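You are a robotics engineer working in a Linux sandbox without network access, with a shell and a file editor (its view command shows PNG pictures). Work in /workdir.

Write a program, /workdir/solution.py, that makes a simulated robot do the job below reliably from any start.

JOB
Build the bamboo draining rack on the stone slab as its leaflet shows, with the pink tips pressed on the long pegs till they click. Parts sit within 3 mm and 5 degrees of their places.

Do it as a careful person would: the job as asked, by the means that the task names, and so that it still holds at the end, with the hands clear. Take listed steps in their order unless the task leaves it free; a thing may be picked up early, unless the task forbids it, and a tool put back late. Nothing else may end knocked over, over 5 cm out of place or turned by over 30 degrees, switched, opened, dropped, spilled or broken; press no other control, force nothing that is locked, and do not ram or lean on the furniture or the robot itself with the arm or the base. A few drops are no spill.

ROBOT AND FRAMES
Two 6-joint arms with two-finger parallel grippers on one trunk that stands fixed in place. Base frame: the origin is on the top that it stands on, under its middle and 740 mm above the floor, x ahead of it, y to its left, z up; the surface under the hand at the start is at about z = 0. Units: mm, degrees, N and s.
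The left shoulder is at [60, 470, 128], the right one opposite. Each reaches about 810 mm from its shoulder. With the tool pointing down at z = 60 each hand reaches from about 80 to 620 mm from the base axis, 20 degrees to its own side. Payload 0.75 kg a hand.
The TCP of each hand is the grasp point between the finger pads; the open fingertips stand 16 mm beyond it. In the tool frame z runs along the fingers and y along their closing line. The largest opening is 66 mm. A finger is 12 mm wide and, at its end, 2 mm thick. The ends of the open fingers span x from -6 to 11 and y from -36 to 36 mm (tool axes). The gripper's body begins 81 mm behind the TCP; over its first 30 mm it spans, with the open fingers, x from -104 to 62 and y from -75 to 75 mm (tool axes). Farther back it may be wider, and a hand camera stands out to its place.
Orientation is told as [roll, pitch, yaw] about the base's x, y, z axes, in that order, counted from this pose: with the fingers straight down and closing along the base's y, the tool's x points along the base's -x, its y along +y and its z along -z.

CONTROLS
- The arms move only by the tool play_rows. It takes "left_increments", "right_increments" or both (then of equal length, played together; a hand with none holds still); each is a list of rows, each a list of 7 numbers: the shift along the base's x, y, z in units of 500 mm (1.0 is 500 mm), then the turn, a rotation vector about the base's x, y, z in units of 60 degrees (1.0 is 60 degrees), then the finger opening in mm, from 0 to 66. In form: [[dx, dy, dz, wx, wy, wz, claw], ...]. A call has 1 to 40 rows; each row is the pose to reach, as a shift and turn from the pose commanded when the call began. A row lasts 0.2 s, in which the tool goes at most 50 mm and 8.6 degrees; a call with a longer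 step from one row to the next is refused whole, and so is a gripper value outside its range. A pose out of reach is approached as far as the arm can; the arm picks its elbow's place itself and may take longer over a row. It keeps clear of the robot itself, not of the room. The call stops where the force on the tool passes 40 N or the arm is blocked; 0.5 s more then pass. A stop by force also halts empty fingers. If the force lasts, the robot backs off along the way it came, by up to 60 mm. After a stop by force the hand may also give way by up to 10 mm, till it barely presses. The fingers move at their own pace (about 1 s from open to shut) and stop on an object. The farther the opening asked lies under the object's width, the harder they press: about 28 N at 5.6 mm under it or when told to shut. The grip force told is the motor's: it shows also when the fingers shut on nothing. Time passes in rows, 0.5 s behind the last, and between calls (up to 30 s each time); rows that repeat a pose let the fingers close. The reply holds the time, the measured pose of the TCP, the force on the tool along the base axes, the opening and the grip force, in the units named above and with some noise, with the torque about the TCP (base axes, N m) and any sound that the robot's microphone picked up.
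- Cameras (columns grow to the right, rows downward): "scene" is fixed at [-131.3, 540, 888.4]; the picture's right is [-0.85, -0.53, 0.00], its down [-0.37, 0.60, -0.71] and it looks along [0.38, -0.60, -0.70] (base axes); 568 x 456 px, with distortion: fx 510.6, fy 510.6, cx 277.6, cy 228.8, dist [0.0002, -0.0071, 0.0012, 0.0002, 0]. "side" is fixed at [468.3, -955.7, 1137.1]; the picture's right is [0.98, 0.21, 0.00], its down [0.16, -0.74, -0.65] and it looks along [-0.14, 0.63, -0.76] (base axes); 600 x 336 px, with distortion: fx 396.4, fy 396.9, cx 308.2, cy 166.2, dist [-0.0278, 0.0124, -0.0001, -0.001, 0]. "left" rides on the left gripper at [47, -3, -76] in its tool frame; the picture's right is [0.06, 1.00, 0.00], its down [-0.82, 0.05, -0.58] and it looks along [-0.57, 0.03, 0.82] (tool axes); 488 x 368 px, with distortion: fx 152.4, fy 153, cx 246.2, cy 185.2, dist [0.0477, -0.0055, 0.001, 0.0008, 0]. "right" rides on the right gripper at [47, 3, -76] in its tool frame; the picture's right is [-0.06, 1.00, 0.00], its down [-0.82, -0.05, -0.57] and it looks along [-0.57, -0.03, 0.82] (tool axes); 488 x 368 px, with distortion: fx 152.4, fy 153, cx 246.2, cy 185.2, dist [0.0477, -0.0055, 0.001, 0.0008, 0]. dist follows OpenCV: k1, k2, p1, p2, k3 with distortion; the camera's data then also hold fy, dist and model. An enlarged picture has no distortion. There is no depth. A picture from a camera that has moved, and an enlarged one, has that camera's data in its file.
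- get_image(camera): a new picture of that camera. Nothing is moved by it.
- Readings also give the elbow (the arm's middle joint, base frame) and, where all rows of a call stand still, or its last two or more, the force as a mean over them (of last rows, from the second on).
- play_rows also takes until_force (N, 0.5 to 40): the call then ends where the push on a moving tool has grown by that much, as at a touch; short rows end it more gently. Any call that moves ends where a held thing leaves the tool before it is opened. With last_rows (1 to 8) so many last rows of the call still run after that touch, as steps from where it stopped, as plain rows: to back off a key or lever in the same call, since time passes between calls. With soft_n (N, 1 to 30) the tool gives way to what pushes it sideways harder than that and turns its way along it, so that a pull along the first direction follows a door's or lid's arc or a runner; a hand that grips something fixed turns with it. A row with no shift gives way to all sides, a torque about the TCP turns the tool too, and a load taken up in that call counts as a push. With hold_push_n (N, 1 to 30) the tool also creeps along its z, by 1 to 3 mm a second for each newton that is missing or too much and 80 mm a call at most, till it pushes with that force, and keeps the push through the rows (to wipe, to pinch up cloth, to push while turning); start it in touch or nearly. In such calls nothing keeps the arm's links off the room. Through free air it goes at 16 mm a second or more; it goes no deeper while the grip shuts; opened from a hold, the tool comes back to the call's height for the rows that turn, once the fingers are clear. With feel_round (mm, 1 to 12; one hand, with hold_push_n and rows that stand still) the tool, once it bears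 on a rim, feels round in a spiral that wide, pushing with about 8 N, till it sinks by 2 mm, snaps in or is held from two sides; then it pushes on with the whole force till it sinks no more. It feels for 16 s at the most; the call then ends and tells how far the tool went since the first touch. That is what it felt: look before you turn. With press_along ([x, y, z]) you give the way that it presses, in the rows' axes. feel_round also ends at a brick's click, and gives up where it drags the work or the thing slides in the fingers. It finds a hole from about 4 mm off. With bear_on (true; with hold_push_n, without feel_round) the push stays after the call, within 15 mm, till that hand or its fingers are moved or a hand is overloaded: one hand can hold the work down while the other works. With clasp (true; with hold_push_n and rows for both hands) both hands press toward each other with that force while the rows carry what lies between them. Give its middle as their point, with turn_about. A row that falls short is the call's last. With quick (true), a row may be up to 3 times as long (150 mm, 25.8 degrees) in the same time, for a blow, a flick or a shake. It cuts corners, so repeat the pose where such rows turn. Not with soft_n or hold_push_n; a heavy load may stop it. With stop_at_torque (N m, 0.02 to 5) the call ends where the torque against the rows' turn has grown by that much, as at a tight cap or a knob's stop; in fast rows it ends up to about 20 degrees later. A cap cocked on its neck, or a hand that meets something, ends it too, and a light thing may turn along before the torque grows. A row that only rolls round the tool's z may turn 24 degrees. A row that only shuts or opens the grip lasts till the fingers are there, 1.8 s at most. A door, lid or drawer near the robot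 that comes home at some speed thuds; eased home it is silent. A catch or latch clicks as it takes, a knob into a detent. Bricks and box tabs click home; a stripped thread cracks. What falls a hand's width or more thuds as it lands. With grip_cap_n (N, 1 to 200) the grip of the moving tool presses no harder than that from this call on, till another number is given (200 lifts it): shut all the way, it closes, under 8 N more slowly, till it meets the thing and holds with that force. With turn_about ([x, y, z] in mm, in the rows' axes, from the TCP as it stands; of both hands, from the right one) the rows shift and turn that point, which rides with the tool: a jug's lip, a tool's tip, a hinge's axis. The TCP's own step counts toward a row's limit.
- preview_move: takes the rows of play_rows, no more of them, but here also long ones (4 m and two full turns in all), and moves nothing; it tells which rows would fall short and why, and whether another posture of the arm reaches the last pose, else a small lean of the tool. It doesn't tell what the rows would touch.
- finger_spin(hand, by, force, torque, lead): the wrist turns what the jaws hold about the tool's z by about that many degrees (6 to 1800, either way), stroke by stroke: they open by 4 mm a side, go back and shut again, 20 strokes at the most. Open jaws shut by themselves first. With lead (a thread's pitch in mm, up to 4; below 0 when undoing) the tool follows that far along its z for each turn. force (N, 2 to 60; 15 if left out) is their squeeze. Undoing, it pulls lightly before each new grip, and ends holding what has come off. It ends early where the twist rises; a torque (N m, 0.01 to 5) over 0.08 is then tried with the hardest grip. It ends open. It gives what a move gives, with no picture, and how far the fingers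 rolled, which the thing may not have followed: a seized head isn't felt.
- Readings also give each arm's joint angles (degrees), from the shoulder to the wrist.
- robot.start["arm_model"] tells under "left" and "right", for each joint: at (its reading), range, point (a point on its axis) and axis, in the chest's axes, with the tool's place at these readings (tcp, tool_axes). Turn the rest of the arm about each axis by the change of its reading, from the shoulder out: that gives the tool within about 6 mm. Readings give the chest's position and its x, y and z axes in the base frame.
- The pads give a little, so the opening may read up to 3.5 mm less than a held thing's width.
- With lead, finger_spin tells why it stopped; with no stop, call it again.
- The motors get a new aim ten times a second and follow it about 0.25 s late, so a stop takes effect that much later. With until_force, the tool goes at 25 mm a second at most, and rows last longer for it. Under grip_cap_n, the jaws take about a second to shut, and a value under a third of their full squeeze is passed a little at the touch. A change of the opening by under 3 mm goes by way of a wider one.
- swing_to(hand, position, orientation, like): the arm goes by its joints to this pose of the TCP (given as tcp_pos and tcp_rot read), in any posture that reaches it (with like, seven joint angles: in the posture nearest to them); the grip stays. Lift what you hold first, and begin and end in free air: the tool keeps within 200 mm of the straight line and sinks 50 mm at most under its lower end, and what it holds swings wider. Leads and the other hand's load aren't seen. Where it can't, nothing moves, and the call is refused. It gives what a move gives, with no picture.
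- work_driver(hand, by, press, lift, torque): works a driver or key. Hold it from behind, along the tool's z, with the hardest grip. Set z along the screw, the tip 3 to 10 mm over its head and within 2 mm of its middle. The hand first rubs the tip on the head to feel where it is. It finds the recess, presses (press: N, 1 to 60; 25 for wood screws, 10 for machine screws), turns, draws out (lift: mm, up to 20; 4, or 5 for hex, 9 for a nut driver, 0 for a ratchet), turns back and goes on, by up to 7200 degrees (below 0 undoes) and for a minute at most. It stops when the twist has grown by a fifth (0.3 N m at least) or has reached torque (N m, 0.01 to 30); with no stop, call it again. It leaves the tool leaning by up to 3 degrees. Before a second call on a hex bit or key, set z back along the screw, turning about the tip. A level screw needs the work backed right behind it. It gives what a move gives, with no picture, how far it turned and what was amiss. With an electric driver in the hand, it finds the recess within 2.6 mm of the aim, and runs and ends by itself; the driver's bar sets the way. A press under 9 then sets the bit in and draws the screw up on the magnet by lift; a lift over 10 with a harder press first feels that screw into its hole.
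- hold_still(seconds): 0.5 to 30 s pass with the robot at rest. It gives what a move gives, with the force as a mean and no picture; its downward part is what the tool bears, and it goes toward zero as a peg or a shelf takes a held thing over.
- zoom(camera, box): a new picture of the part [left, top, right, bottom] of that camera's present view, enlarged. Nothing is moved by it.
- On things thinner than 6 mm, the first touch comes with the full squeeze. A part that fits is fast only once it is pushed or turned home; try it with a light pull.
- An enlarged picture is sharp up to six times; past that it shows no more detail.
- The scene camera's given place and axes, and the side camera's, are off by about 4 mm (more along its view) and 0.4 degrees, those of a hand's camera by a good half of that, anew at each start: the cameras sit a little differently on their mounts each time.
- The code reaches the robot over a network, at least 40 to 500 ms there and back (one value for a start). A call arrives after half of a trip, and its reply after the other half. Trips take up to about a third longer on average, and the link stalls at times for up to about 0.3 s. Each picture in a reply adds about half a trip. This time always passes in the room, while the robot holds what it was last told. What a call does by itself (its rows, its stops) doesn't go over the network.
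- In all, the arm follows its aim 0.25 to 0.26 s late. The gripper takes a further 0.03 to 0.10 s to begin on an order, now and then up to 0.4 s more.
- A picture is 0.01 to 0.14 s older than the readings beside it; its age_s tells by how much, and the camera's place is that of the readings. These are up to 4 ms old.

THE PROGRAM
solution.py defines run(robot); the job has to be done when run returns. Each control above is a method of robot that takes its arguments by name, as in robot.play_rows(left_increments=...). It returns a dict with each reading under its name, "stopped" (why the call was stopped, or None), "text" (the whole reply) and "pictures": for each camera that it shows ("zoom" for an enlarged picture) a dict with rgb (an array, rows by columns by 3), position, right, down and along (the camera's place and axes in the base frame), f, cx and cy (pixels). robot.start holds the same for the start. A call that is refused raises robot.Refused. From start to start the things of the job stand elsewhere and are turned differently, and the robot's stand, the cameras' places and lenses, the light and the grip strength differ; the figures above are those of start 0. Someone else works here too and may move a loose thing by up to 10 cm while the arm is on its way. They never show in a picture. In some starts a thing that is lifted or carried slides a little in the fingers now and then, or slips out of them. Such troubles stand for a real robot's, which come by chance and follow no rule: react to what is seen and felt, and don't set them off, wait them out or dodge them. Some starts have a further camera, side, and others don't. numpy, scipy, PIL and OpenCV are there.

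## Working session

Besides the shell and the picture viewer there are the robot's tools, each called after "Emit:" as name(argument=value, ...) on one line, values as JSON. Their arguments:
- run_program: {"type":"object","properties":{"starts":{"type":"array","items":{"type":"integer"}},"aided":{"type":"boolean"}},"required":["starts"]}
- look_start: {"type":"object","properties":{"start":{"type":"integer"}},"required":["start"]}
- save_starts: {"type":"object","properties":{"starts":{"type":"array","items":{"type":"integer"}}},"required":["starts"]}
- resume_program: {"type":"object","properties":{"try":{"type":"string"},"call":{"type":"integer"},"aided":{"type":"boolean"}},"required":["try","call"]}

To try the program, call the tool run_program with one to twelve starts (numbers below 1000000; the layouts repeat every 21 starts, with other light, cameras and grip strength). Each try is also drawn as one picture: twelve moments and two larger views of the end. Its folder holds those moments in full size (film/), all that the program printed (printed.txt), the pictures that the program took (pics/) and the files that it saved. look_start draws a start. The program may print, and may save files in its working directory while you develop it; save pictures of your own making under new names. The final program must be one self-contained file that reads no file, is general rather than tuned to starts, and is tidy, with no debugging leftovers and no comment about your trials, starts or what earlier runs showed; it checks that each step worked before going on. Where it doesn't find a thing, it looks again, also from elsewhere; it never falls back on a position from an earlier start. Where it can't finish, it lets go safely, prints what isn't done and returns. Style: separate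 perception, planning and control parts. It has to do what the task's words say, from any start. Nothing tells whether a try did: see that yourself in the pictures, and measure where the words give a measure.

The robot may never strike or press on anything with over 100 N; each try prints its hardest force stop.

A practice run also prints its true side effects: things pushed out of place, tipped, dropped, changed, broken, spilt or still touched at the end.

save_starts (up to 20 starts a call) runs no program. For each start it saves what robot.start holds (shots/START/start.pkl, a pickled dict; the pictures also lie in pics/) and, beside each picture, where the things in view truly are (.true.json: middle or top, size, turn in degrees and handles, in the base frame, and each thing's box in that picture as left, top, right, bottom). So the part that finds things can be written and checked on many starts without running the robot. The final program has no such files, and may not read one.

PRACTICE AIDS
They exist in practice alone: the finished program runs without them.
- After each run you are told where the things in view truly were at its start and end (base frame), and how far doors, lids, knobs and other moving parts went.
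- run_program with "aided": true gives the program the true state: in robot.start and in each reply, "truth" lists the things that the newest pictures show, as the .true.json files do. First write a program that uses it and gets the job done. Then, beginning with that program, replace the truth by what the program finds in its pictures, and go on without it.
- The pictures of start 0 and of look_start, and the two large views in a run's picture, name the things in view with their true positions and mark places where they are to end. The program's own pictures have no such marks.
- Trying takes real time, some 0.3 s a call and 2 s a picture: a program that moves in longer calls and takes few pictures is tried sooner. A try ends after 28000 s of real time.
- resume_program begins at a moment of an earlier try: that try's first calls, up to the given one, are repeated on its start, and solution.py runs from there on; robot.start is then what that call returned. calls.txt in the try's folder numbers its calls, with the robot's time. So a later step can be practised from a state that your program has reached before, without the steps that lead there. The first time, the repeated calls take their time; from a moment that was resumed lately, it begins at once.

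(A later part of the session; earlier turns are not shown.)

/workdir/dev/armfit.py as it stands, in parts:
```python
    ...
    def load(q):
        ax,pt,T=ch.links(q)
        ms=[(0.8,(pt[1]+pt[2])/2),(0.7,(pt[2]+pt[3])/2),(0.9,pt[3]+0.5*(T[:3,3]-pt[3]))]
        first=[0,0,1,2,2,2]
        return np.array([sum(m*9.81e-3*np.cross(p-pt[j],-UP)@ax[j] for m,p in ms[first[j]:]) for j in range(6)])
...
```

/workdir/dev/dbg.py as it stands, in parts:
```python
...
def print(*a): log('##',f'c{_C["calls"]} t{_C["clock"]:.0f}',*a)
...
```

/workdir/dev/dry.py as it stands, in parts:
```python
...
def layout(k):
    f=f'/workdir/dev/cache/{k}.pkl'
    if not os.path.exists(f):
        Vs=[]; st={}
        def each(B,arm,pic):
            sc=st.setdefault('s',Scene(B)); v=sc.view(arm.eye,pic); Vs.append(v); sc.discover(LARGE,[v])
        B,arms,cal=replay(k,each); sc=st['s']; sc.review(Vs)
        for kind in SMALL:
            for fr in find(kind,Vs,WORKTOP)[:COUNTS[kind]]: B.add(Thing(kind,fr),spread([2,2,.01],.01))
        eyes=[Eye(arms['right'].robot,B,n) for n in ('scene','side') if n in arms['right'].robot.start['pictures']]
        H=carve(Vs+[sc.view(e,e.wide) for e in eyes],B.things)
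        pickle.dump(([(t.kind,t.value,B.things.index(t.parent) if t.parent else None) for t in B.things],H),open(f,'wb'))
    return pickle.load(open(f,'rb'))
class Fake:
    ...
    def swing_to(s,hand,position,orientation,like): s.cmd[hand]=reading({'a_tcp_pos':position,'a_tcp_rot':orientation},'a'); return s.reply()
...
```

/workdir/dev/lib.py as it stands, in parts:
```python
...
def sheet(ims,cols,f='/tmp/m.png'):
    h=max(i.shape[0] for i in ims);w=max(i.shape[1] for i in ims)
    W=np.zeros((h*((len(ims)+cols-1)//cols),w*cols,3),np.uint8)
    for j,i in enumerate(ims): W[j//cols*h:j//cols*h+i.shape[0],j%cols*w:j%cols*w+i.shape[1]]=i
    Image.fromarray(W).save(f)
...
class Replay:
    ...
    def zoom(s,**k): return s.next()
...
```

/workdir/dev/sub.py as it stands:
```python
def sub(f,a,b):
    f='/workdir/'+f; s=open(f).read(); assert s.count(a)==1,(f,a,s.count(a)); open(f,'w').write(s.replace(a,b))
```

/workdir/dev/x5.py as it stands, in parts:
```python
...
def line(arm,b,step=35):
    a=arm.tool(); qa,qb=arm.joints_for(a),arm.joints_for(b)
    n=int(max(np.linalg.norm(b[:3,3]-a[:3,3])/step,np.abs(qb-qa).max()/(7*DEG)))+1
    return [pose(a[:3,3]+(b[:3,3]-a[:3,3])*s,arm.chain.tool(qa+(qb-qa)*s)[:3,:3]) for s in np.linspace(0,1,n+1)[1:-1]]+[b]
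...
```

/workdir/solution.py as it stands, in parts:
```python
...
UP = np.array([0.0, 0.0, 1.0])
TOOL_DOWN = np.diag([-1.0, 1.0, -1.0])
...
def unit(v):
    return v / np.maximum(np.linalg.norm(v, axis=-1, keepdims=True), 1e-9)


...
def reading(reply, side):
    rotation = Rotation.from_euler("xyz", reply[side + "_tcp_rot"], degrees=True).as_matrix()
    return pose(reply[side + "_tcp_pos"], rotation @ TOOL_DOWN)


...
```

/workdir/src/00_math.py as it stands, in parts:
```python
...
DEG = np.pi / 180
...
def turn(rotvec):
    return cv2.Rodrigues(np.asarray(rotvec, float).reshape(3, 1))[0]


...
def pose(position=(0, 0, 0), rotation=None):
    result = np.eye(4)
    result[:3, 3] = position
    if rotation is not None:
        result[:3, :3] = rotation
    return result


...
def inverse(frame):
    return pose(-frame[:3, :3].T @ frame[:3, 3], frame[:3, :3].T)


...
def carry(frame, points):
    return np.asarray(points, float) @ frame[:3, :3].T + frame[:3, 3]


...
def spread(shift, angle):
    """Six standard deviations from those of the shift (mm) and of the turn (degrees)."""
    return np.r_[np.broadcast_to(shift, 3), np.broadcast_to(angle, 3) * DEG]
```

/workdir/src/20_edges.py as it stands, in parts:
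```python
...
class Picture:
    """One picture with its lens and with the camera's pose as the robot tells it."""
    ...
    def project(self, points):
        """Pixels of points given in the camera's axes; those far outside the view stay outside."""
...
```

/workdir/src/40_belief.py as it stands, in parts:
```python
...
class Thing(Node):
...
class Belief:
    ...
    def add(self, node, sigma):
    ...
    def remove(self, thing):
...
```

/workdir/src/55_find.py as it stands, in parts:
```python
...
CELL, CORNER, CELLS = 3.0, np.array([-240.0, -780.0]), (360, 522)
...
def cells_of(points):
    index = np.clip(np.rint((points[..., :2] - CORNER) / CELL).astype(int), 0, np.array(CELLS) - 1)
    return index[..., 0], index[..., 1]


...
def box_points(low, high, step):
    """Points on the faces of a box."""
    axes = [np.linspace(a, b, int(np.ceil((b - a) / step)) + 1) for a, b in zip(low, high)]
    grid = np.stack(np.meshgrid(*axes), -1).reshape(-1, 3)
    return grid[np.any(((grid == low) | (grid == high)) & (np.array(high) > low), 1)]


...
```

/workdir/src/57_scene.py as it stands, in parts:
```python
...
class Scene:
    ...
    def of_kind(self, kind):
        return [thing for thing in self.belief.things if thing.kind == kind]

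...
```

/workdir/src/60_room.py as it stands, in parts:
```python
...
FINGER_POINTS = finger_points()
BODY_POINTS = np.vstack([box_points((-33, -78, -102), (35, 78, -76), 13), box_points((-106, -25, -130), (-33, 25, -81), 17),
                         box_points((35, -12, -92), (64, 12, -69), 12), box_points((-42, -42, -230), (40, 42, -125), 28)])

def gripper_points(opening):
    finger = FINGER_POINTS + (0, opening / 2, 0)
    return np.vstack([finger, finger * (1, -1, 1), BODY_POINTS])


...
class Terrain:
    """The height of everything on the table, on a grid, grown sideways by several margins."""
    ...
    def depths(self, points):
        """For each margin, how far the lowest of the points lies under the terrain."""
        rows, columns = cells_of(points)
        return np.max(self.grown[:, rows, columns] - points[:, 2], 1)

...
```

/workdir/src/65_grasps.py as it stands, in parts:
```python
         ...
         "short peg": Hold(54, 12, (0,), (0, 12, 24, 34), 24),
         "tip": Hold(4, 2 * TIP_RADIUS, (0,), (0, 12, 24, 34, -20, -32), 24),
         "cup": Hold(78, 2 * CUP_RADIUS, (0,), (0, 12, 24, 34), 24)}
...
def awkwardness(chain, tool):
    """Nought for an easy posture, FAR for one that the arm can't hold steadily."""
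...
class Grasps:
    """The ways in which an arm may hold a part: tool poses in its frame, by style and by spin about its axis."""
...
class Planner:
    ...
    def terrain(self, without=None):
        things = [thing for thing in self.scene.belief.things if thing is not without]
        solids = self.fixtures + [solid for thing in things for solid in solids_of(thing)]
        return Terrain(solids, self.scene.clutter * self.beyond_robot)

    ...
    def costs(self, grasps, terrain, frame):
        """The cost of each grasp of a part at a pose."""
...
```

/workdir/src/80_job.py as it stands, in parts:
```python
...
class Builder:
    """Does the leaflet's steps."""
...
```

```bash
cd /workdir; cat > /tmp/t.py <<'E'
src=open('/workdir/dev/dry.py').read().split("for k in map(int")[0]; exec(src)
for k in map(int,sys.argv[1:]):
    r=Fake(k); b=r.b=Builder(r); B=b.belief; things,b.scene.clutter=layout(k)
    for kind,v,p in things: B.add(Thing(kind,v,None if p is None else B.things[p]),spread(1,1))
    for t in b.scene.of_kind('long peg'): B.remove(t)
    arm=b.arms[0]
    for t in b.scene.of_kind('tip'):
        g=Grasps(arm,t); ter=b.planner.terrain(t); c=b.planner.costs(g,ter,t.pose())
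        if c.min()>3:
            s,i=np.unravel_index(c.argmin(),c.shape); T=t.pose()@g.poses[s][i]; P=carry(T,gripper_points(27))
            rows,cols=cells_of(P); d=ter.grown[:,rows,cols]-P[:,2]
            print(k,t.pose()[:2,3].round(),c.min(1).round(),'awk',round(awkwardness(arm.chain,T),1),ter.depths(P).round(),[gripper_points(27)[j].round() for j in d.argmax(1)[[0,2]]])
E
python3 /tmp/t.py $(seq 0 19)
```

```text
0 [ 319. -500.] [74. 25. 22. 63. 23. 68.] awk 1.0 [  2.  20.  38.  98. 118.] [array([ 12.,  78., -76.]), array([ 64.,  12., -80.])]
1 [ 246. -484.] [ 3. 84. 69. 69. 11. 64.] awk 0.2 [-4. -4. -4. 72. 92.] [array([ 9., 16., 15.]), array([ 9., 16., 15.])]
2 [ 264. -479.] [ 3. 25. 14. 52. 24. 70.] awk 0.2 [-4. -4. -4. 52. 72.] [array([  9., -16.,  15.]), array([  9., -16.,  15.])]
3 [ 484. -361.] [ 3.  9.  8. 18. 24. 35.] awk 0.8 [-4. -4. -4. 25. 47.] [array([ 9., 16., 15.]), array([ 9., 16., 15.])]
4 [ 322. -468.] [36. 29. 43. 58. 24. 68.] awk 0.3 [ 9.  9.  9. 25. 46.] [array([-48.,  25., -81.]), array([-48.,  25., -81.])]
4 [ 448. -516.] [84. 84. 84. 15. 32.  3.] awk 0.3 [-1. -1. -1. 53. 91.] [array([-1., 16., 15.]), array([-1., 16., 15.])]
5 [ 203. -450.] [84. 84. 47. 72. 35. 67.] awk 0.1 [14. 14. 14. 25. 37.] [array([-62., -25., -81.]), array([-62., -25., -81.])]
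9 [ 186. -434.] [84. 84. 82. 25.  7.  7.] awk 0.1 [ 0.  6.  6. 24. 92.] [array([ 12.,  78., -76.]), array([  1.,  78., -76.])]
10 [ 202. -501.] [84. 84. 24. 28. 65. 65.] awk 0.4 [ -2.  53.  64.  78. 117.] [array([ 9., 16., 15.]), array([-18.,  39., -31.])]
10 [ 529. -386.] [ 9. 23. 30.  8. 31.  9.] awk 0.4 [-1. -1. 27. 47. 65.] [array([ 9., 16., 15.]), array([-33., -78., -76.])]
11 [ 365. -395.] [13. 19. 62. 52. 45. 75.] awk 0.0 [ 5.  5. 10. 10. 55.] [array([-77.,   8., -81.]), array([-33.,  13., -76.])]
14 [ 591. -375.] [85. 78. 42.  6. 29.  3.] awk 0.4 [ -1.  -1.  -1. 191. 191.] [array([-1., 16., 15.]), array([-1., 16., 15.])]
15 [  72. -354.] [84. 84. 84. 68. 84.  4.] awk 0.0 [-1. -1. 13. 16. 58.] [array([ -1., -16.,  15.]), array([  9., -16.,  15.])]
17 [ 318. -497.] [84. 71. 12.  7.  8. 24.] awk 0.7 [ -1.   0.  24.  24. 105.] [array([  9., -16.,  15.]), array([ 35., -78., -76.])]
19 [ 270. -491.] [ 3. 84. 14. 49. 35. 65.] awk 0.1 [ -4.  -4.  -4. 192. 192.] [array([ -1., -16.,  15.]), array([ -1., -16.,  15.])]
```

```bash
cd /workdir; cat > /tmp/t.py <<'E'
src=open('/workdir/dev/dry.py').read().split("for k in map(int")[0]; exec(src)
ims=[]
for k in map(int,sys.argv[1:]):
    r=Fake(k); b=r.b=Builder(r); B=b.belief; things,b.scene.clutter=layout(k)
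    for kind,v,p in things: B.add(Thing(kind,v,None if p is None else B.things[p]),spread(1,1))
    for t in b.scene.of_kind('long peg'): B.remove(t)
    arm=b.arms[0]; best=[]
    for t in b.scene.of_kind('tip'):
        g=Grasps(arm,t); ter=b.planner.terrain(t); c=b.planner.costs(g,ter,t.pose()); best.append((c.min(),t,g,c))
    _,t,g,c=max(best,key=lambda x:x[0])
    s,i=np.unravel_index(c.argmin(),c.shape); T=t.pose()@g.poses[s][i]; P=carry(T,gripper_points(27))
    Terrain.MARGINS=(0,); H=b.planner.terrain().grown[0]; Terrain.MARGINS=(3,6,9,15,24)
    im=cv2.applyColorMap(np.clip(H*1.4,0,255).astype(np.uint8),cv2.COLORMAP_JET)[...,::-1]; K=4
    im=cv2.resize(im,None,fx=K,fy=K,interpolation=cv2.INTER_NEAREST)
    for p in P: cv2.circle(im,tuple((((p[1::-1]-CORNER[::-1])/CELL+.5)*K).astype(int)),1,(255,255,255))
    x,y=cells_of(t.pose()[:3,3]); im=np.pad(im,((200,200),(200,200),(0,0)))[x*K:x*K+400,y*K:y*K+400][::-1,::-1].copy(); cv2.putText(im,str(k),(5,20),0,.7,(255,255,0)); ims.append(im)
    pic=Picture(r.start['pictures']['side' if 'side' in r.start['pictures'] else 'scene']); px=pic.project(carry(inverse(pic.told),t.pose()[:3,3])).astype(int)
    ims.append(cv2.resize(np.pad(pic.rgb,((50,50),(50,50),(0,0)))[px[1]:px[1]+100,px[0]:px[0]+100],(400,400),interpolation=cv2.INTER_CUBIC))
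sheet(ims,4)
E
python3 /tmp/t.py 0 4 5 10 11 17
```

```text
(no output)
```

View /tmp/m.png

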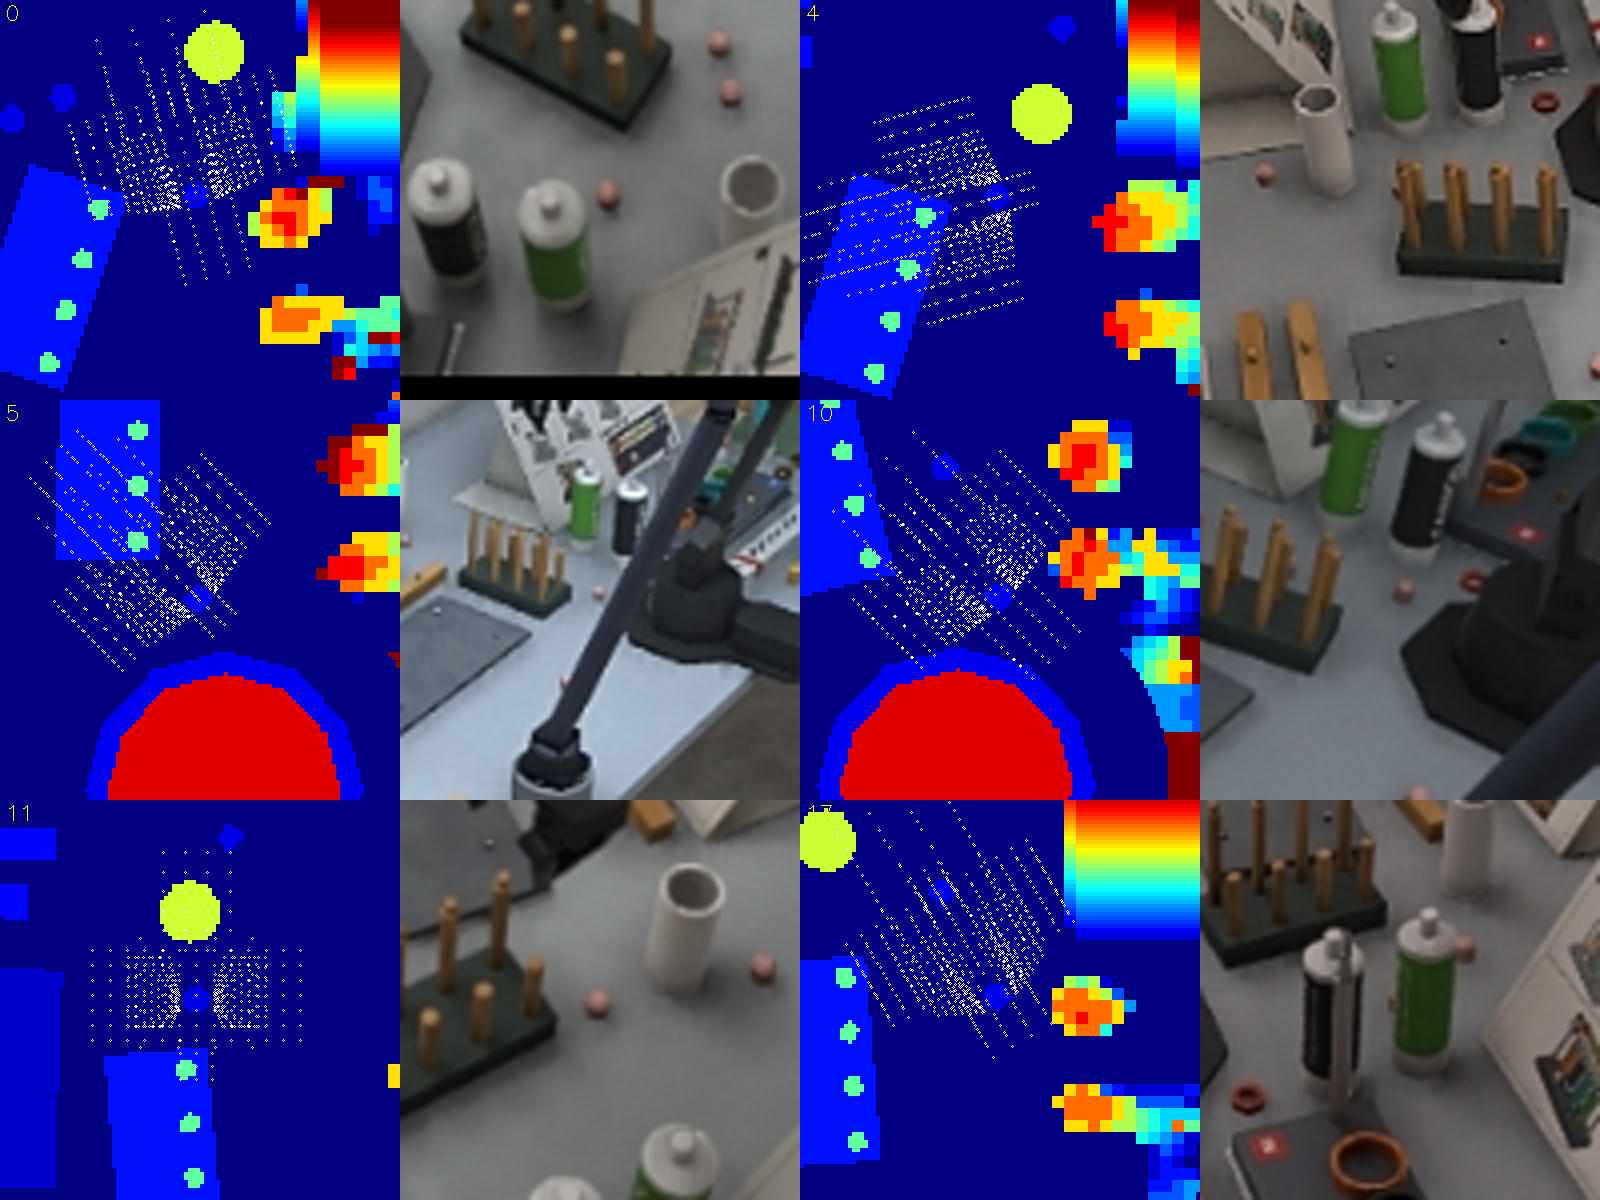

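```bash
cd /workdir; cat > dev/x9.py <<'E'

import pickle
def run(robot):
    P=robot.start['pictures']['scene']; C=np.array(P['position']); out=[]
    p=np.array([330,260,400.]); mid=p-np.array([.8,-.1,0])*90
    v=unit(mid-C); z=unit(np.cross(UP,v)); 
    for y in (v,np.cross(z,v),-v,None):
        if y is None:
            z=unit(C-np.array([250,200,420.])); z=unit(z+np.array([1.2,0,-.3])); y=unit(np.cross(UP,z))
        R=np.array([np.cross(y,z),y,z]).T
        try:
            r=robot.swing_to(hand='left',position=p.tolist(),orientation=Rotation.from_matrix(R@TOOL_DOWN).as_euler('xyz',degrees=True).tolist())
        except robot.Refused as e: print(e); continue
        T=reading(r,'left'); pic=Picture(P); px=pic.project(carry(inverse(pic.told),carry(T,[(-20,0,-85)])))[0]
        b=[int(px[0]-150),int(px[1]-120),int(px[0]+150),int(px[1]+120)]
        b=[max(b[0],0),max(b[1],0),min(b[2],567),min(b[3],455)]
        zz=robot.zoom(camera='scene',box=b); out.append((T,zz['pictures']['zoom']))
    pickle.dump(out,open('g.pkl','wb'))
E
cp solution.py /tmp/sol_keep.py; dev/mk.sh dev/x9.py; cat dev/mk.sh; sed -n 1,60p src/20_edges.py
```

```text
2144 solution.py
#!/bin/bash
# mk.sh [extra files]: build solution.py from src plus experiment files
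cd /workdir; cat src/*.py "$@" > solution.py; python3 -m py_compile solution.py && wc -l solution.py

# ======================================================================== perception: pictures

STEP_KINDS = unit(np.array([(1, 0, 0), (0.05, 0.97, 0.25), (0, 0.8, -0.6)], np.float32))
STEP_FLOORS = (0.016, 0.07, 0.045)


class Picture:
    """One picture with its lens and with the camera's pose as the robot tells it."""

    def __init__(self, data):
        self.rgb = np.ascontiguousarray(data["rgb"])
        self.size = np.array(self.rgb.shape[1::-1])
        self.focal = np.array([data["f"], data.get("fy", data["f"])])
        self.centre = np.array([data["cx"], data["cy"]])
        self.dist = np.array(data.get("dist", np.zeros(5)), float)
        axes = np.array([data["right"], data["down"], data["along"]], float).T
        self.told = pose(data["position"], Rotation.from_matrix(axes).as_matrix())
        self.smooth = cv2.GaussianBlur(self.rgb.astype(np.float32), (0, 0), 0.7)
        self.tones = tone(self.smooth)
        self.hidden = np.zeros(self.rgb.shape[:2], np.uint8)
        self.maps = {}

    def project(self, points):
        """Pixels of points given in the camera's axes; those far outside the view stay outside."""
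        ratio = points[..., :2] / np.maximum(points[..., 2:], 1e-3)
        x, y = ratio[..., 0], ratio[..., 1]
        k1, k2, p1, p2 = self.dist[:4]
        r2 = np.minimum(x * x + y * y, 5.0)
        gain, xy = 1 + k1 * r2 + k2 * r2 * r2, np.clip(x * y, -5, 5)
        bent = np.stack([x * gain + 2 * p1 * xy + p2 * (r2 + 2 * np.minimum(x * x, 5)),
                         y * gain + 2 * p2 * xy + p1 * (r2 + 2 * np.minimum(y * y, 5))], -1)
        return bent * self.focal + self.centre

    def rays(self, pixels):
        matrix = np.array([[self.focal[0], 0, self.centre[0]], [0, self.focal[1], self.centre[1]], [0, 0, 1]])
        ratio = cv2.undistortPoints(np.reshape(pixels, (-1, 1, 2)).astype(float), matrix, self.dist)[:, 0]
        return unit(np.c_[ratio, np.ones(len(ratio))])

    def slopes(self, points):
        """Pixels, and how they move with the points (n by 2 by 3)."""
        pixels = self.project(points)
        return pixels, np.stack([(self.project(points + step) - pixels) / 0.01 for step in np.eye(3) * 0.01], -1)

    def shows(self, pixels, border=2):
        inside = np.all((pixels >= border) & (pixels <= self.size - 1 - border), -1)
        index = np.clip(np.rint(pixels), 0, self.size - 1).astype(int)
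        return inside & (self.hidden[index[..., 1], index[..., 0]] == 0)

    def distances(self, hue, heading):
        """Pixels to the nearest step of one kind of tone that rises toward one of twelve headings."""
        if hue not in self.maps:
            level = self.tones @ STEP_KINDS[hue]
            rise = [cv2.Sobel(level, cv2.CV_32F, dx, 1 - dx) / 8 for dx in (1, 0)]
            size = np.hypot(*rise)
            ridge = size >= 0.75 * cv2.dilate(size, np.ones((3, 3), np.uint8))
            self.maps[hue] = np.where((size > STEP_FLOORS[hue]) & ridge, np.arctan2(rise[1], rise[0]), 99)
        if (hue, heading) not in self.maps:
            angle = self.maps[hue]
            step = (angle < 9) & (np.cos(angle - np.float32(heading * 30 * DEG)) > np.cos(27 * DEG))
```

Emit:
run_program(starts=[5], aided=true)

```text
start 5: the program ran to its end; ended at 10 s after 7 calls; force stops 0; side effects: none; picture: runs/020_start5/film.png
truly, at the start (base frame, mm): drip slab middle [300.0, -135.0, 11.0], turned -90.0 degrees; notched rail middle [418.0, -200.0, 19.0], turned -89.0 degrees; notched rail middle [484.0, -171.0, 19.0], turned -86.0 degrees; cross bar middle [216.0, 148.0, 10.0], turned -18.0 degrees; cross bar middle [282.0, 131.0, 10.0], turned -176.0 degrees; cross bar middle [52.0, 158.0, 10.0], turned 18.0 degrees; cross bar middle [358.0, 114.0, 10.0], turned 2.0 degrees; long peg middle [248.0, -361.0, 69.0], turned -91.0 degrees; long peg middle [289.0, -361.0, 69.0], turned -91.0 degrees; long peg middle [330.0, -362.0, 69.0], turned -91.0 degrees; long peg middle [371.0, -363.0, 69.0], turned -91.0 degrees; short peg middle [247.0, -405.0, 46.0], turned -91.0 degrees; short peg middle [288.0, -405.0, 46.0], turned -91.0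 degrees; short peg middle [329.0, -406.0, 46.0], turned -91.0 degrees; short peg middle [370.0, -407.0, 46.0], turned -91.0 degrees; cup plate middle [457.0, 86.0, 7.0], turned -13.0 degrees
truly, at the end (base frame, mm): drip slab middle [300.0, -135.0, 11.0], turned -90.0 degrees; notched rail middle [418.0, -200.0, 19.0], turned -89.0 degrees; notched rail middle [484.0, -171.0, 19.0], turned -86.0 degrees; cross bar middle [216.0, 148.0, 10.0], turned -18.0 degrees; cross bar middle [282.0, 131.0, 10.0], turned -176.0 degrees; cross bar middle [52.0, 158.0, 10.0], turned 18.0 degrees; cross bar middle [358.0, 114.0, 10.0], turned 2.0 degrees; long peg middle [248.0, -361.0, 69.0], turned -91.0 degrees; long peg middle [289.0, -361.0, 69.0], turned -91.0 degrees; long peg middle [330.0, -362.0, 69.0], turned -91.0 degrees; long peg middle [371.0, -363.0, 69.0], turned -91.0 degrees; short peg middle [247.0, -405.0, 46.0], turned -91.0 degrees; short peg middle [288.0, -405.0, 46.0], turned -91.0 degrees; short peg middle [329.0, -406.0, 46.0], turned -91.0 degrees; short peg middle [370.0, -407.0, 46.0], turned -91.0 degrees; cup plate middle [457.0, 86.0, 7.0], turned -13.0 degrees
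it found no way there; nothing moved
```

```bash
cd /workdir; cat > /tmp/t.py <<'E'
exec(open('/workdir/dev/lib.py').read())
ims=[]
for T,z in pickle.load(open('/workdir/runs/020_start5/g.pkl','rb')):
    p=Picture(z); k=1.4; im=cv2.resize(p.rgb,None,fx=k,fy=k,interpolation=cv2.INTER_CUBIC); im=(255*(im/255)**.6).astype(np.uint8); raw=im.copy()
    for q in p.project(carry(inverse(p.told)@T,gripper_points(66))): cv2.circle(im,tuple(((q+.5)*k).astype(int)),1,(255,255,0))
    ims+=[raw,im]; print(carry(inverse(T),p.told[:3,3]))
sheet(ims,2)
E
python3 /tmp/t.py
```

```text
[ -68.42 -734.63  -24.76]
[-733.58   76.55  -24.34]
[ 66.56 734.27 -24.53]
```

View /tmp/m.png

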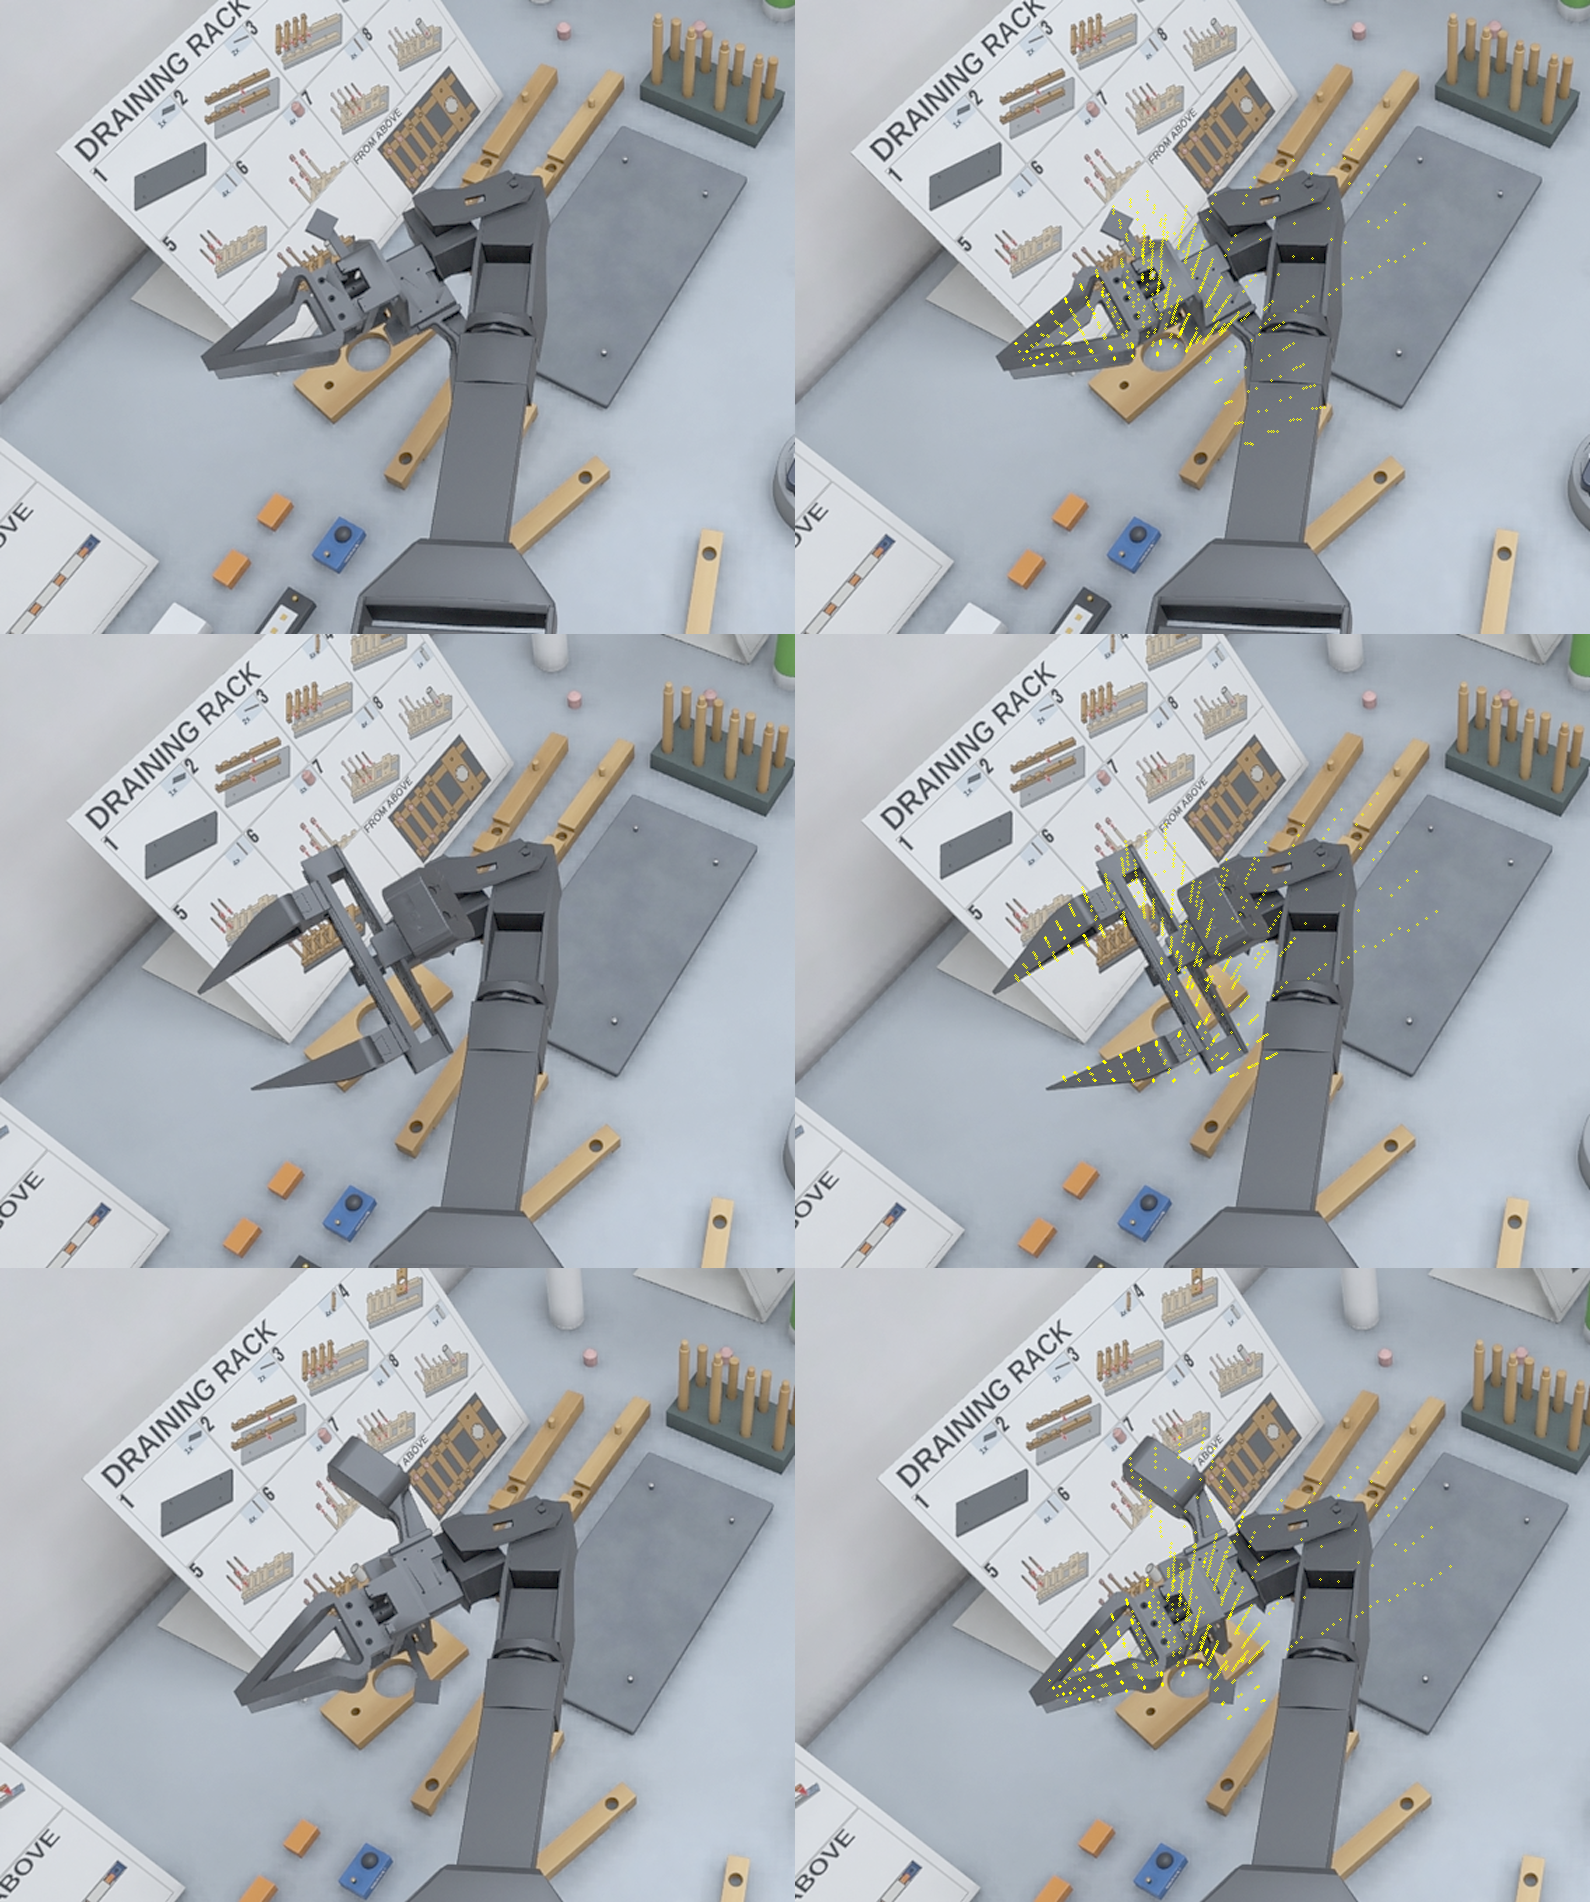

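```bash
cd /workdir; cat > /tmp/t.py <<'E'
exec(open('/workdir/dev/lib.py').read())
ims=[]; K=3
for i,(T,z) in enumerate(pickle.load(open('/workdir/runs/020_start5/g.pkl','rb'))):
    p=Picture(z); a,b=np.mgrid[-125:90:1/K,-190:35:1/K]
    P=np.dstack([a,0*a,b]) if i!=1 else np.dstack([0*a,a+15,b])
    px=p.project(carry(inverse(p.told)@T,P)).astype(np.float32); im=cv2.remap(p.rgb,px[...,0],px[...,1],cv2.INTER_CUBIC); im=(255*(im/255)**.6).astype(np.uint8)
    for v in range(-180,31,20): cv2.line(im,((v+190)*K,0),((v+190)*K,999),(255,255,0),1); cv2.putText(im,str(v),((v+190)*K+2,12),0,.4,(255,0,0))
    for v in range(-120,91,20): o=125 if i!=1 else 110; cv2.line(im,(0,(v+o)*K),(999,(v+o)*K),(255,255,0),1); cv2.putText(im,str(v),(2,(v+o)*K-2),0,.4,(255,0,0))
    ims.append(im)
sheet(ims,3)
E
python3 /tmp/t.py
```

```text
(no output)
```

View /tmp/m.png

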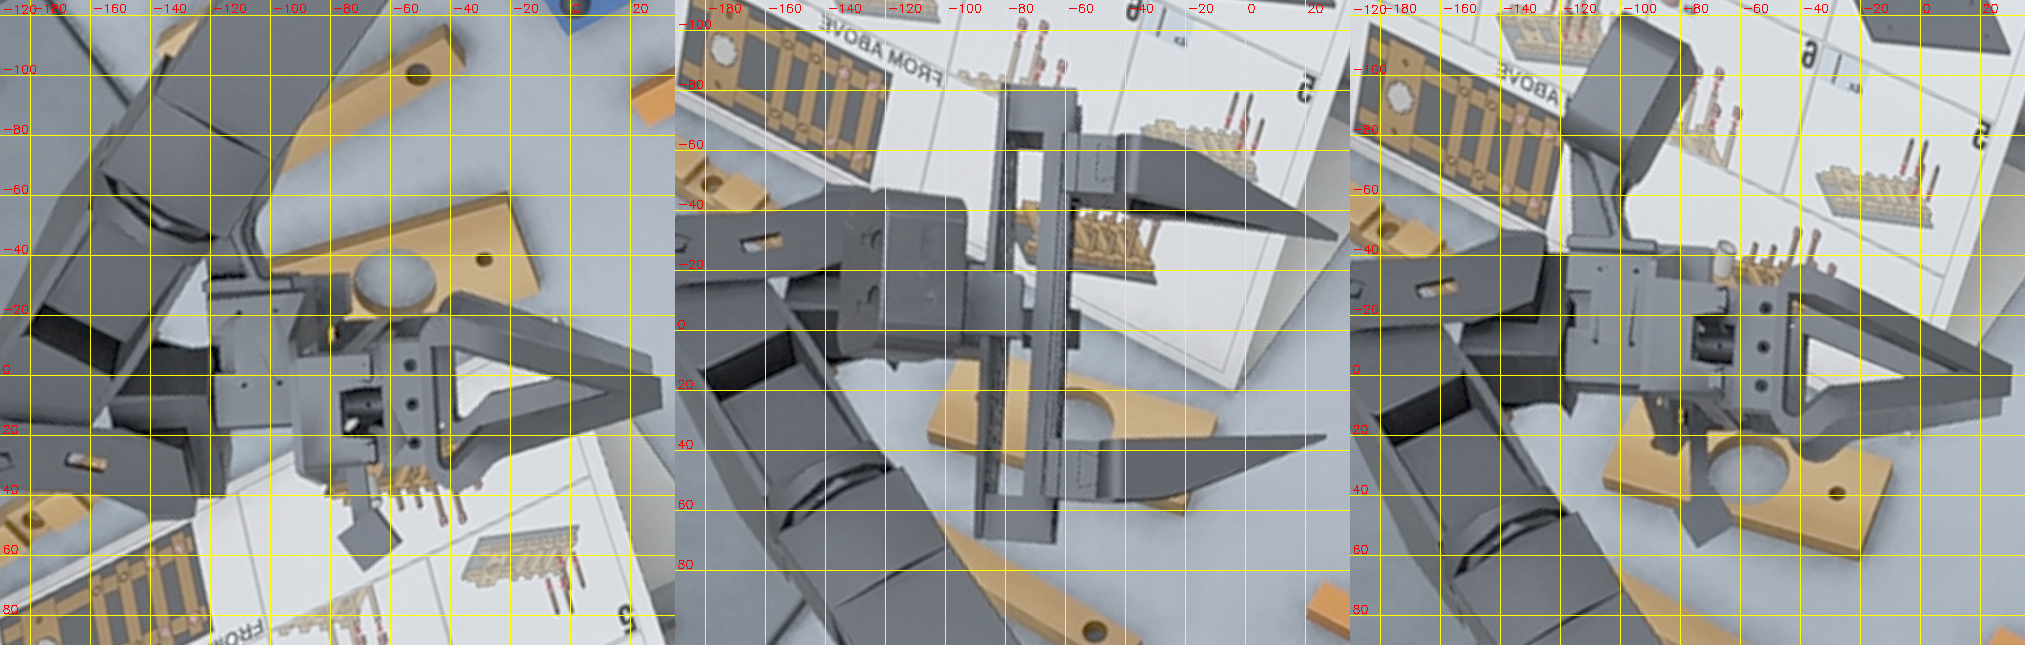

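```bash
cd /workdir; python3 - <<'E'
exec(open('dev/sub.py').read())
sub('src/60_room.py','''BODY_POINTS = np.vstack([box_points((-33, -78, -102), (35, 78, -76), 13), box_points((-106, -25, -130), (-33, 25, -81), 17),
                         box_points((35, -12, -92), (64, 12, -69), 12), box_points((-42, -42, -230), (40, 42, -125), 28)])''',
'''BODY_POINTS = np.vstack([box_points((-23, -76, -98), (23, 76, -74), 12), box_points((23, -11, -93), (63, 11, -71), 11),
                         carry(pose((-82.5, 0, -102), turn((0, 24 * DEG, 0))), box_points((-23, -22, -24), (23, 22, 0), 12)),
                         box_points((-60, -22, -134), (-36, 22, -110), 12), box_points((-36, -24, -134), (-24, 24, -80), 14),
                         box_points((-42, -42, -230), (42, 42, -134), 28)])''')
sub('src/65_grasps.py','(0, 12, 24, 34, -20, -32), 24)','(0, 9, 18, 27, 36, -12, -22, -32), 24)')
E
cat > /tmp/t.py <<'E'
src=open('/workdir/dev/dry.py').read().split("for k in map(int")[0]; exec(src)
print(BODY_POINTS[BODY_POINTS[:,0]<-100].max(0),len(BODY_POINTS))
for k in map(int,sys.argv[1:]):
    r=Fake(k); b=r.b=Builder(r); B=b.belief; things,b.scene.clutter=layout(k)
    for kind,v,p in things: B.add(Thing(kind,v,None if p is None else B.things[p]),spread(1,1))
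    for t in b.scene.of_kind('long peg'): B.remove(t)
    arm=b.arms[0]
    for t in b.scene.of_kind('tip'):
        g=Grasps(arm,t); ter=b.planner.terrain(t); c=b.planner.costs(g,ter,t.pose())
        if c.min()>3:
            s,i=np.unravel_index(c.argmin(),c.shape); T=t.pose()@g.poses[s][i]; P=carry(T,gripper_points(27))
            rows,cols=cells_of(P); d=ter.grown[:,rows,cols]-P[:,2]
            print(k,t.pose()[:2,3].round(),c.min(1).round(),'awk',round(awkwardness(arm.chain,T),1),ter.depths(P).round(),[gripper_points(27)[j].round().tolist() for j in d.argmax(1)[[0,2]]])
E
python3 /tmp/t.py $(seq 0 19)
```

```text
[-102.77   22.    -92.65] 442
4 [ 448. -516.] [84. 84. 84. 22.  3. 84.  9.  3.] awk 0.3 [-1. -1. -1. 53. 91.] [[-1.0, 16.0, 15.0], [-1.0, 16.0, 15.0]]
9 [ 186. -434.] [84. 84. 60. 24. 18.  9.  9. 11.] awk 0.0 [-3. -2. 64. 64. 66.] [[-1.0, 16.0, 15.0], [63.0, -11.0, -71.0]]
10 [ 202. -501.] [84. 84. 84.  9.  9. 84. 38. 59.] awk 0.7 [ 2.  2. 11. 29. 97.] [[23.0, -41.0, -98.0], [23.0, -41.0, -86.0]]
11 [ 365. -395.] [ 5.  4. 29. 62. 17.  9. 36. 62.] awk 0.0 [-3.  3.  3. 29. 50.] [[9.0, 16.0, 15.0], [43.0, 11.0, -71.0]]
15 [  72. -354.] [84. 84. 61. 42. 35. 84.  9.  4.] awk 0.0 [-1. -1. 13. 16. 57.] [[-1.0, -16.0, 15.0], [9.0, -16.0, 15.0]]
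```

```bash
cd /workdir; sed -n 60,168p src/20_edges.py; cat > /tmp/mem.py <<'E'
import resource,sys
sys.argv=['x','5']
exec(open('/workdir/dev/det.py').read())
print(resource.getrusage(resource.RUSAGE_SELF).ru_maxrss/1e3, sum(len(v.picture.maps) for v in Vs))
E
python3 /tmp/mem.py; cat /sys/fs/cgroup/memory.max
```

```text
            step = (angle < 9) & (np.cos(angle - np.float32(heading * 30 * DEG)) > np.cos(27 * DEG))
            self.maps[hue, heading] = cv2.distanceTransform((~step).astype(np.uint8), cv2.DIST_L2, 3)
        return self.maps[hue, heading]

    @staticmethod
    def sample(image, pixels):
        return cv2.remap(image, pixels.astype(np.float32), None, cv2.INTER_LINEAR, borderMode=cv2.BORDER_REPLICATE)


def trace(placed, eye, rays):
    """Casts rays into a list of (shape, pose): distance, index of the thing hit, material and expected tone."""
    depth = np.where(rays[:, 2] < -1e-6, -eye[2] / np.minimum(rays[:, 2], -1e-6), 1e5) + 5
    owner, material, upness = np.full(len(rays), -1), np.full(len(rays), TABLE), np.ones(len(rays))
    for index, (shape, frame) in enumerate(placed):
        origin, local = carry(inverse(frame), eye), rays @ frame[:3, :3] + 1e-12
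        near = np.flatnonzero(shape.enter(shape.low, shape.high, origin, local)[0])
        if len(near):
            far, normal, stuff = shape.cast(origin, local[near])
            first = far < depth[near]
            hit = near[first]
            depth[hit], owner[hit], material[hit] = far[first], index, stuff[first]
            upness[hit] = normal[first] @ frame[2, :3]
    tones = TONES[material].copy()
    tones[:, 0] += 0.22 * (upness - 1)
    return depth, owner, material, tones


class Edges:
    """The edge points that a picture should show of some things, with the change of tone across each."""

    def __init__(self, picture, camera, placed, wanted, spacing=5.0):
        self.picture = picture
        to_camera, eye = inverse(camera), camera[:3, 3]
        parts = [np.zeros((0, 11))]
        for index in wanted:
            shape, frame = placed[index]
            local, along, ridge = shape.edges(carry(inverse(frame), eye))
            seen, tangent = carry(to_camera @ frame, local), along @ (to_camera @ frame)[:3, :3].T
            pixels = picture.project(seen)
            step = picture.project(seen + tangent * shape.STEP) - pixels
            share = np.linalg.norm(step, axis=1) / spacing
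            keep = picture.shows(pixels, 3) & (seen[:, 2] > 20) & (shape.rank < share)
            length = shape.STEP / np.clip(share, 0.01, 1)
            parts.append(np.c_[np.full(len(local), index), seen, pixels, unit(step), shape.fillet, length, ridge][keep])
        rows = np.vstack(parts)
        owner, seen, tangent, fillet = rows[:, 0].astype(int), rows[:, 1:4], rows[:, 6:8], rows[:, 8]
        normal, slopes = np.c_[-tangent[:, 1], tangent[:, 0]], picture.slopes(seen)[1]
        across = np.einsum("ni,nij->nj", normal, slopes)
        scale, distance = np.linalg.norm(across, axis=1), np.linalg.norm(seen, axis=1)
        gap = np.maximum(0.6, 1.1 / scale) + 0.42 * fillet
        aside = gap[:, None] * unit(across)
        rays = unit(np.vstack([seen - aside, seen + aside])) @ camera[:3, :3].T
        depth, hit, material, tones = (a.reshape(2, len(rows), *a.shape[1:]) for a in trace(placed, eye, rays))
        clear, own = depth > distance - 1 - 2 * gap, (hit == owner) & (depth < distance + 25)
        change = tones[1] - tones[0]
        contrast = np.linalg.norm(change, axis=1)
        outline = material[0] != material[1]
        keep = (np.any(clear, 0) & np.any(own, 0) & np.all(clear | own, 0) & (contrast > 0.12)
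                & np.where(outline, rows[:, 10] == 0, np.isin(material[0], (BAMBOO, WHITE, PINK)))
                & np.all(material != STEEL, 0))
        self.owner, self.pixels, self.scale = owner[keep], rows[keep, 4:6], scale[keep]
        self.normal, self.tangent = normal[keep], tangent[keep]
        self.contrast, self.change = contrast[keep], unit(change[keep])
        self.points = carry(camera, seen[keep])
        self.slopes = slopes[keep] @ camera[:3, :3].T
        self.noise = np.hypot(0.3, scale * (0.12 + fillet * np.where(outline, 0.08, 0.3)))[keep]
        self.share = np.minimum(rows[keep, 9] / 8, 1)

    def __len__(self):
        return len(self.owner)

    def motion(self):
        """How each point's pixel moves with a small motion of its thing (n by 2 by 6)."""
        return np.concatenate([self.slopes, np.cross(self.points[:, None], self.slopes)], 2)

    def nearness(self, rows, pixels, width):
        """How well trial pixels (trials by points by 2) of the given points lie on steps of their kind."""
        likeness = self.change[rows] @ STEP_KINDS.T
        hue = np.argmax(np.abs(likeness) * (1, 1.3, 1.2), 1)
        rise = self.normal[rows] * np.sign(likeness[np.arange(len(hue)), hue])[:, None]
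        heading = np.rint(np.arctan2(rise[:, 1], rise[:, 0]) / (30 * DEG)).astype(int) % 12
        x, y = (np.clip(pixels[..., i] + 0.5, 0, self.picture.size[i] - 1).astype(int) for i in (0, 1))
        far = np.empty(x.shape, np.float32)
        for kind in set(zip(hue, heading)):
            same = (hue == kind[0]) & (heading == kind[1])
            far[:, same] = self.picture.distances(*kind)[y[:, same], x[:, same]]
        shown = (self.picture.hidden[y, x] == 0) & (x > 0) & (y > 0)
        shown &= (x < self.picture.size[0] - 1) & (y < self.picture.size[1] - 1)
        return np.where(shown, 1 / (1 + (np.minimum(far, 999) / width) ** 2), 0.3)

    def search(self, reach):
        """Looks across each point for steps of the expected kind: their offsets and strengths, best four."""
        offsets = np.arange(-reach - 2, reach + 2.1, 0.5)
        line = self.pixels[:, None] + offsets[:, None] * self.normal[:, None]
        tones, colours = (sum(Picture.sample(image, line + s * self.tangent[:, None]) for s in (-1.2, 0, 1.2)) / 3
                          for image in (self.picture.tones, self.picture.smooth))
        level = np.einsum("nkc,nc->nk", tones, self.change)
        strength = (level[:, 6:] - level[:, :-6]) / self.contrast[:, None]
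        peak = (strength[:, 1:-1] >= strength[:, :-2]) & (strength[:, 1:-1] > strength[:, 2:])
        strength = np.where(peak & self.picture.shows(line[:, 4:-4]), strength[:, 1:-1], 0)
        best = np.argsort(-strength, 1)[:, :4]
        row, at = np.arange(len(self))[:, None], best + 4
        step = colours[row, at + 4] - colours[row, at - 4]
        window = np.einsum("nmkc,nmc->nmk", colours[row[..., None], at[..., None] + np.arange(-4, 5)], step)
        rise = np.maximum(np.diff(window, axis=-1), 0) ** 2 + 1e-9
        fine = (rise * np.arange(-3.5, 4)).sum(-1) / rise.sum(-1)
        strength = strength[row, best]
        return offsets[at] + 0.5 * fine, np.where(strength > 0.22, np.minimum(strength, 0.8), 0)

5 late [] missing [] err 4.7 0.9 [] low 0.77 false {} 0.67 0.48 | 1.20 1.16 1.15 1.14 0.57 6+9+3s
546.168 209cat: /sys/fs/cgroup/memory.max: No such file or directory
```

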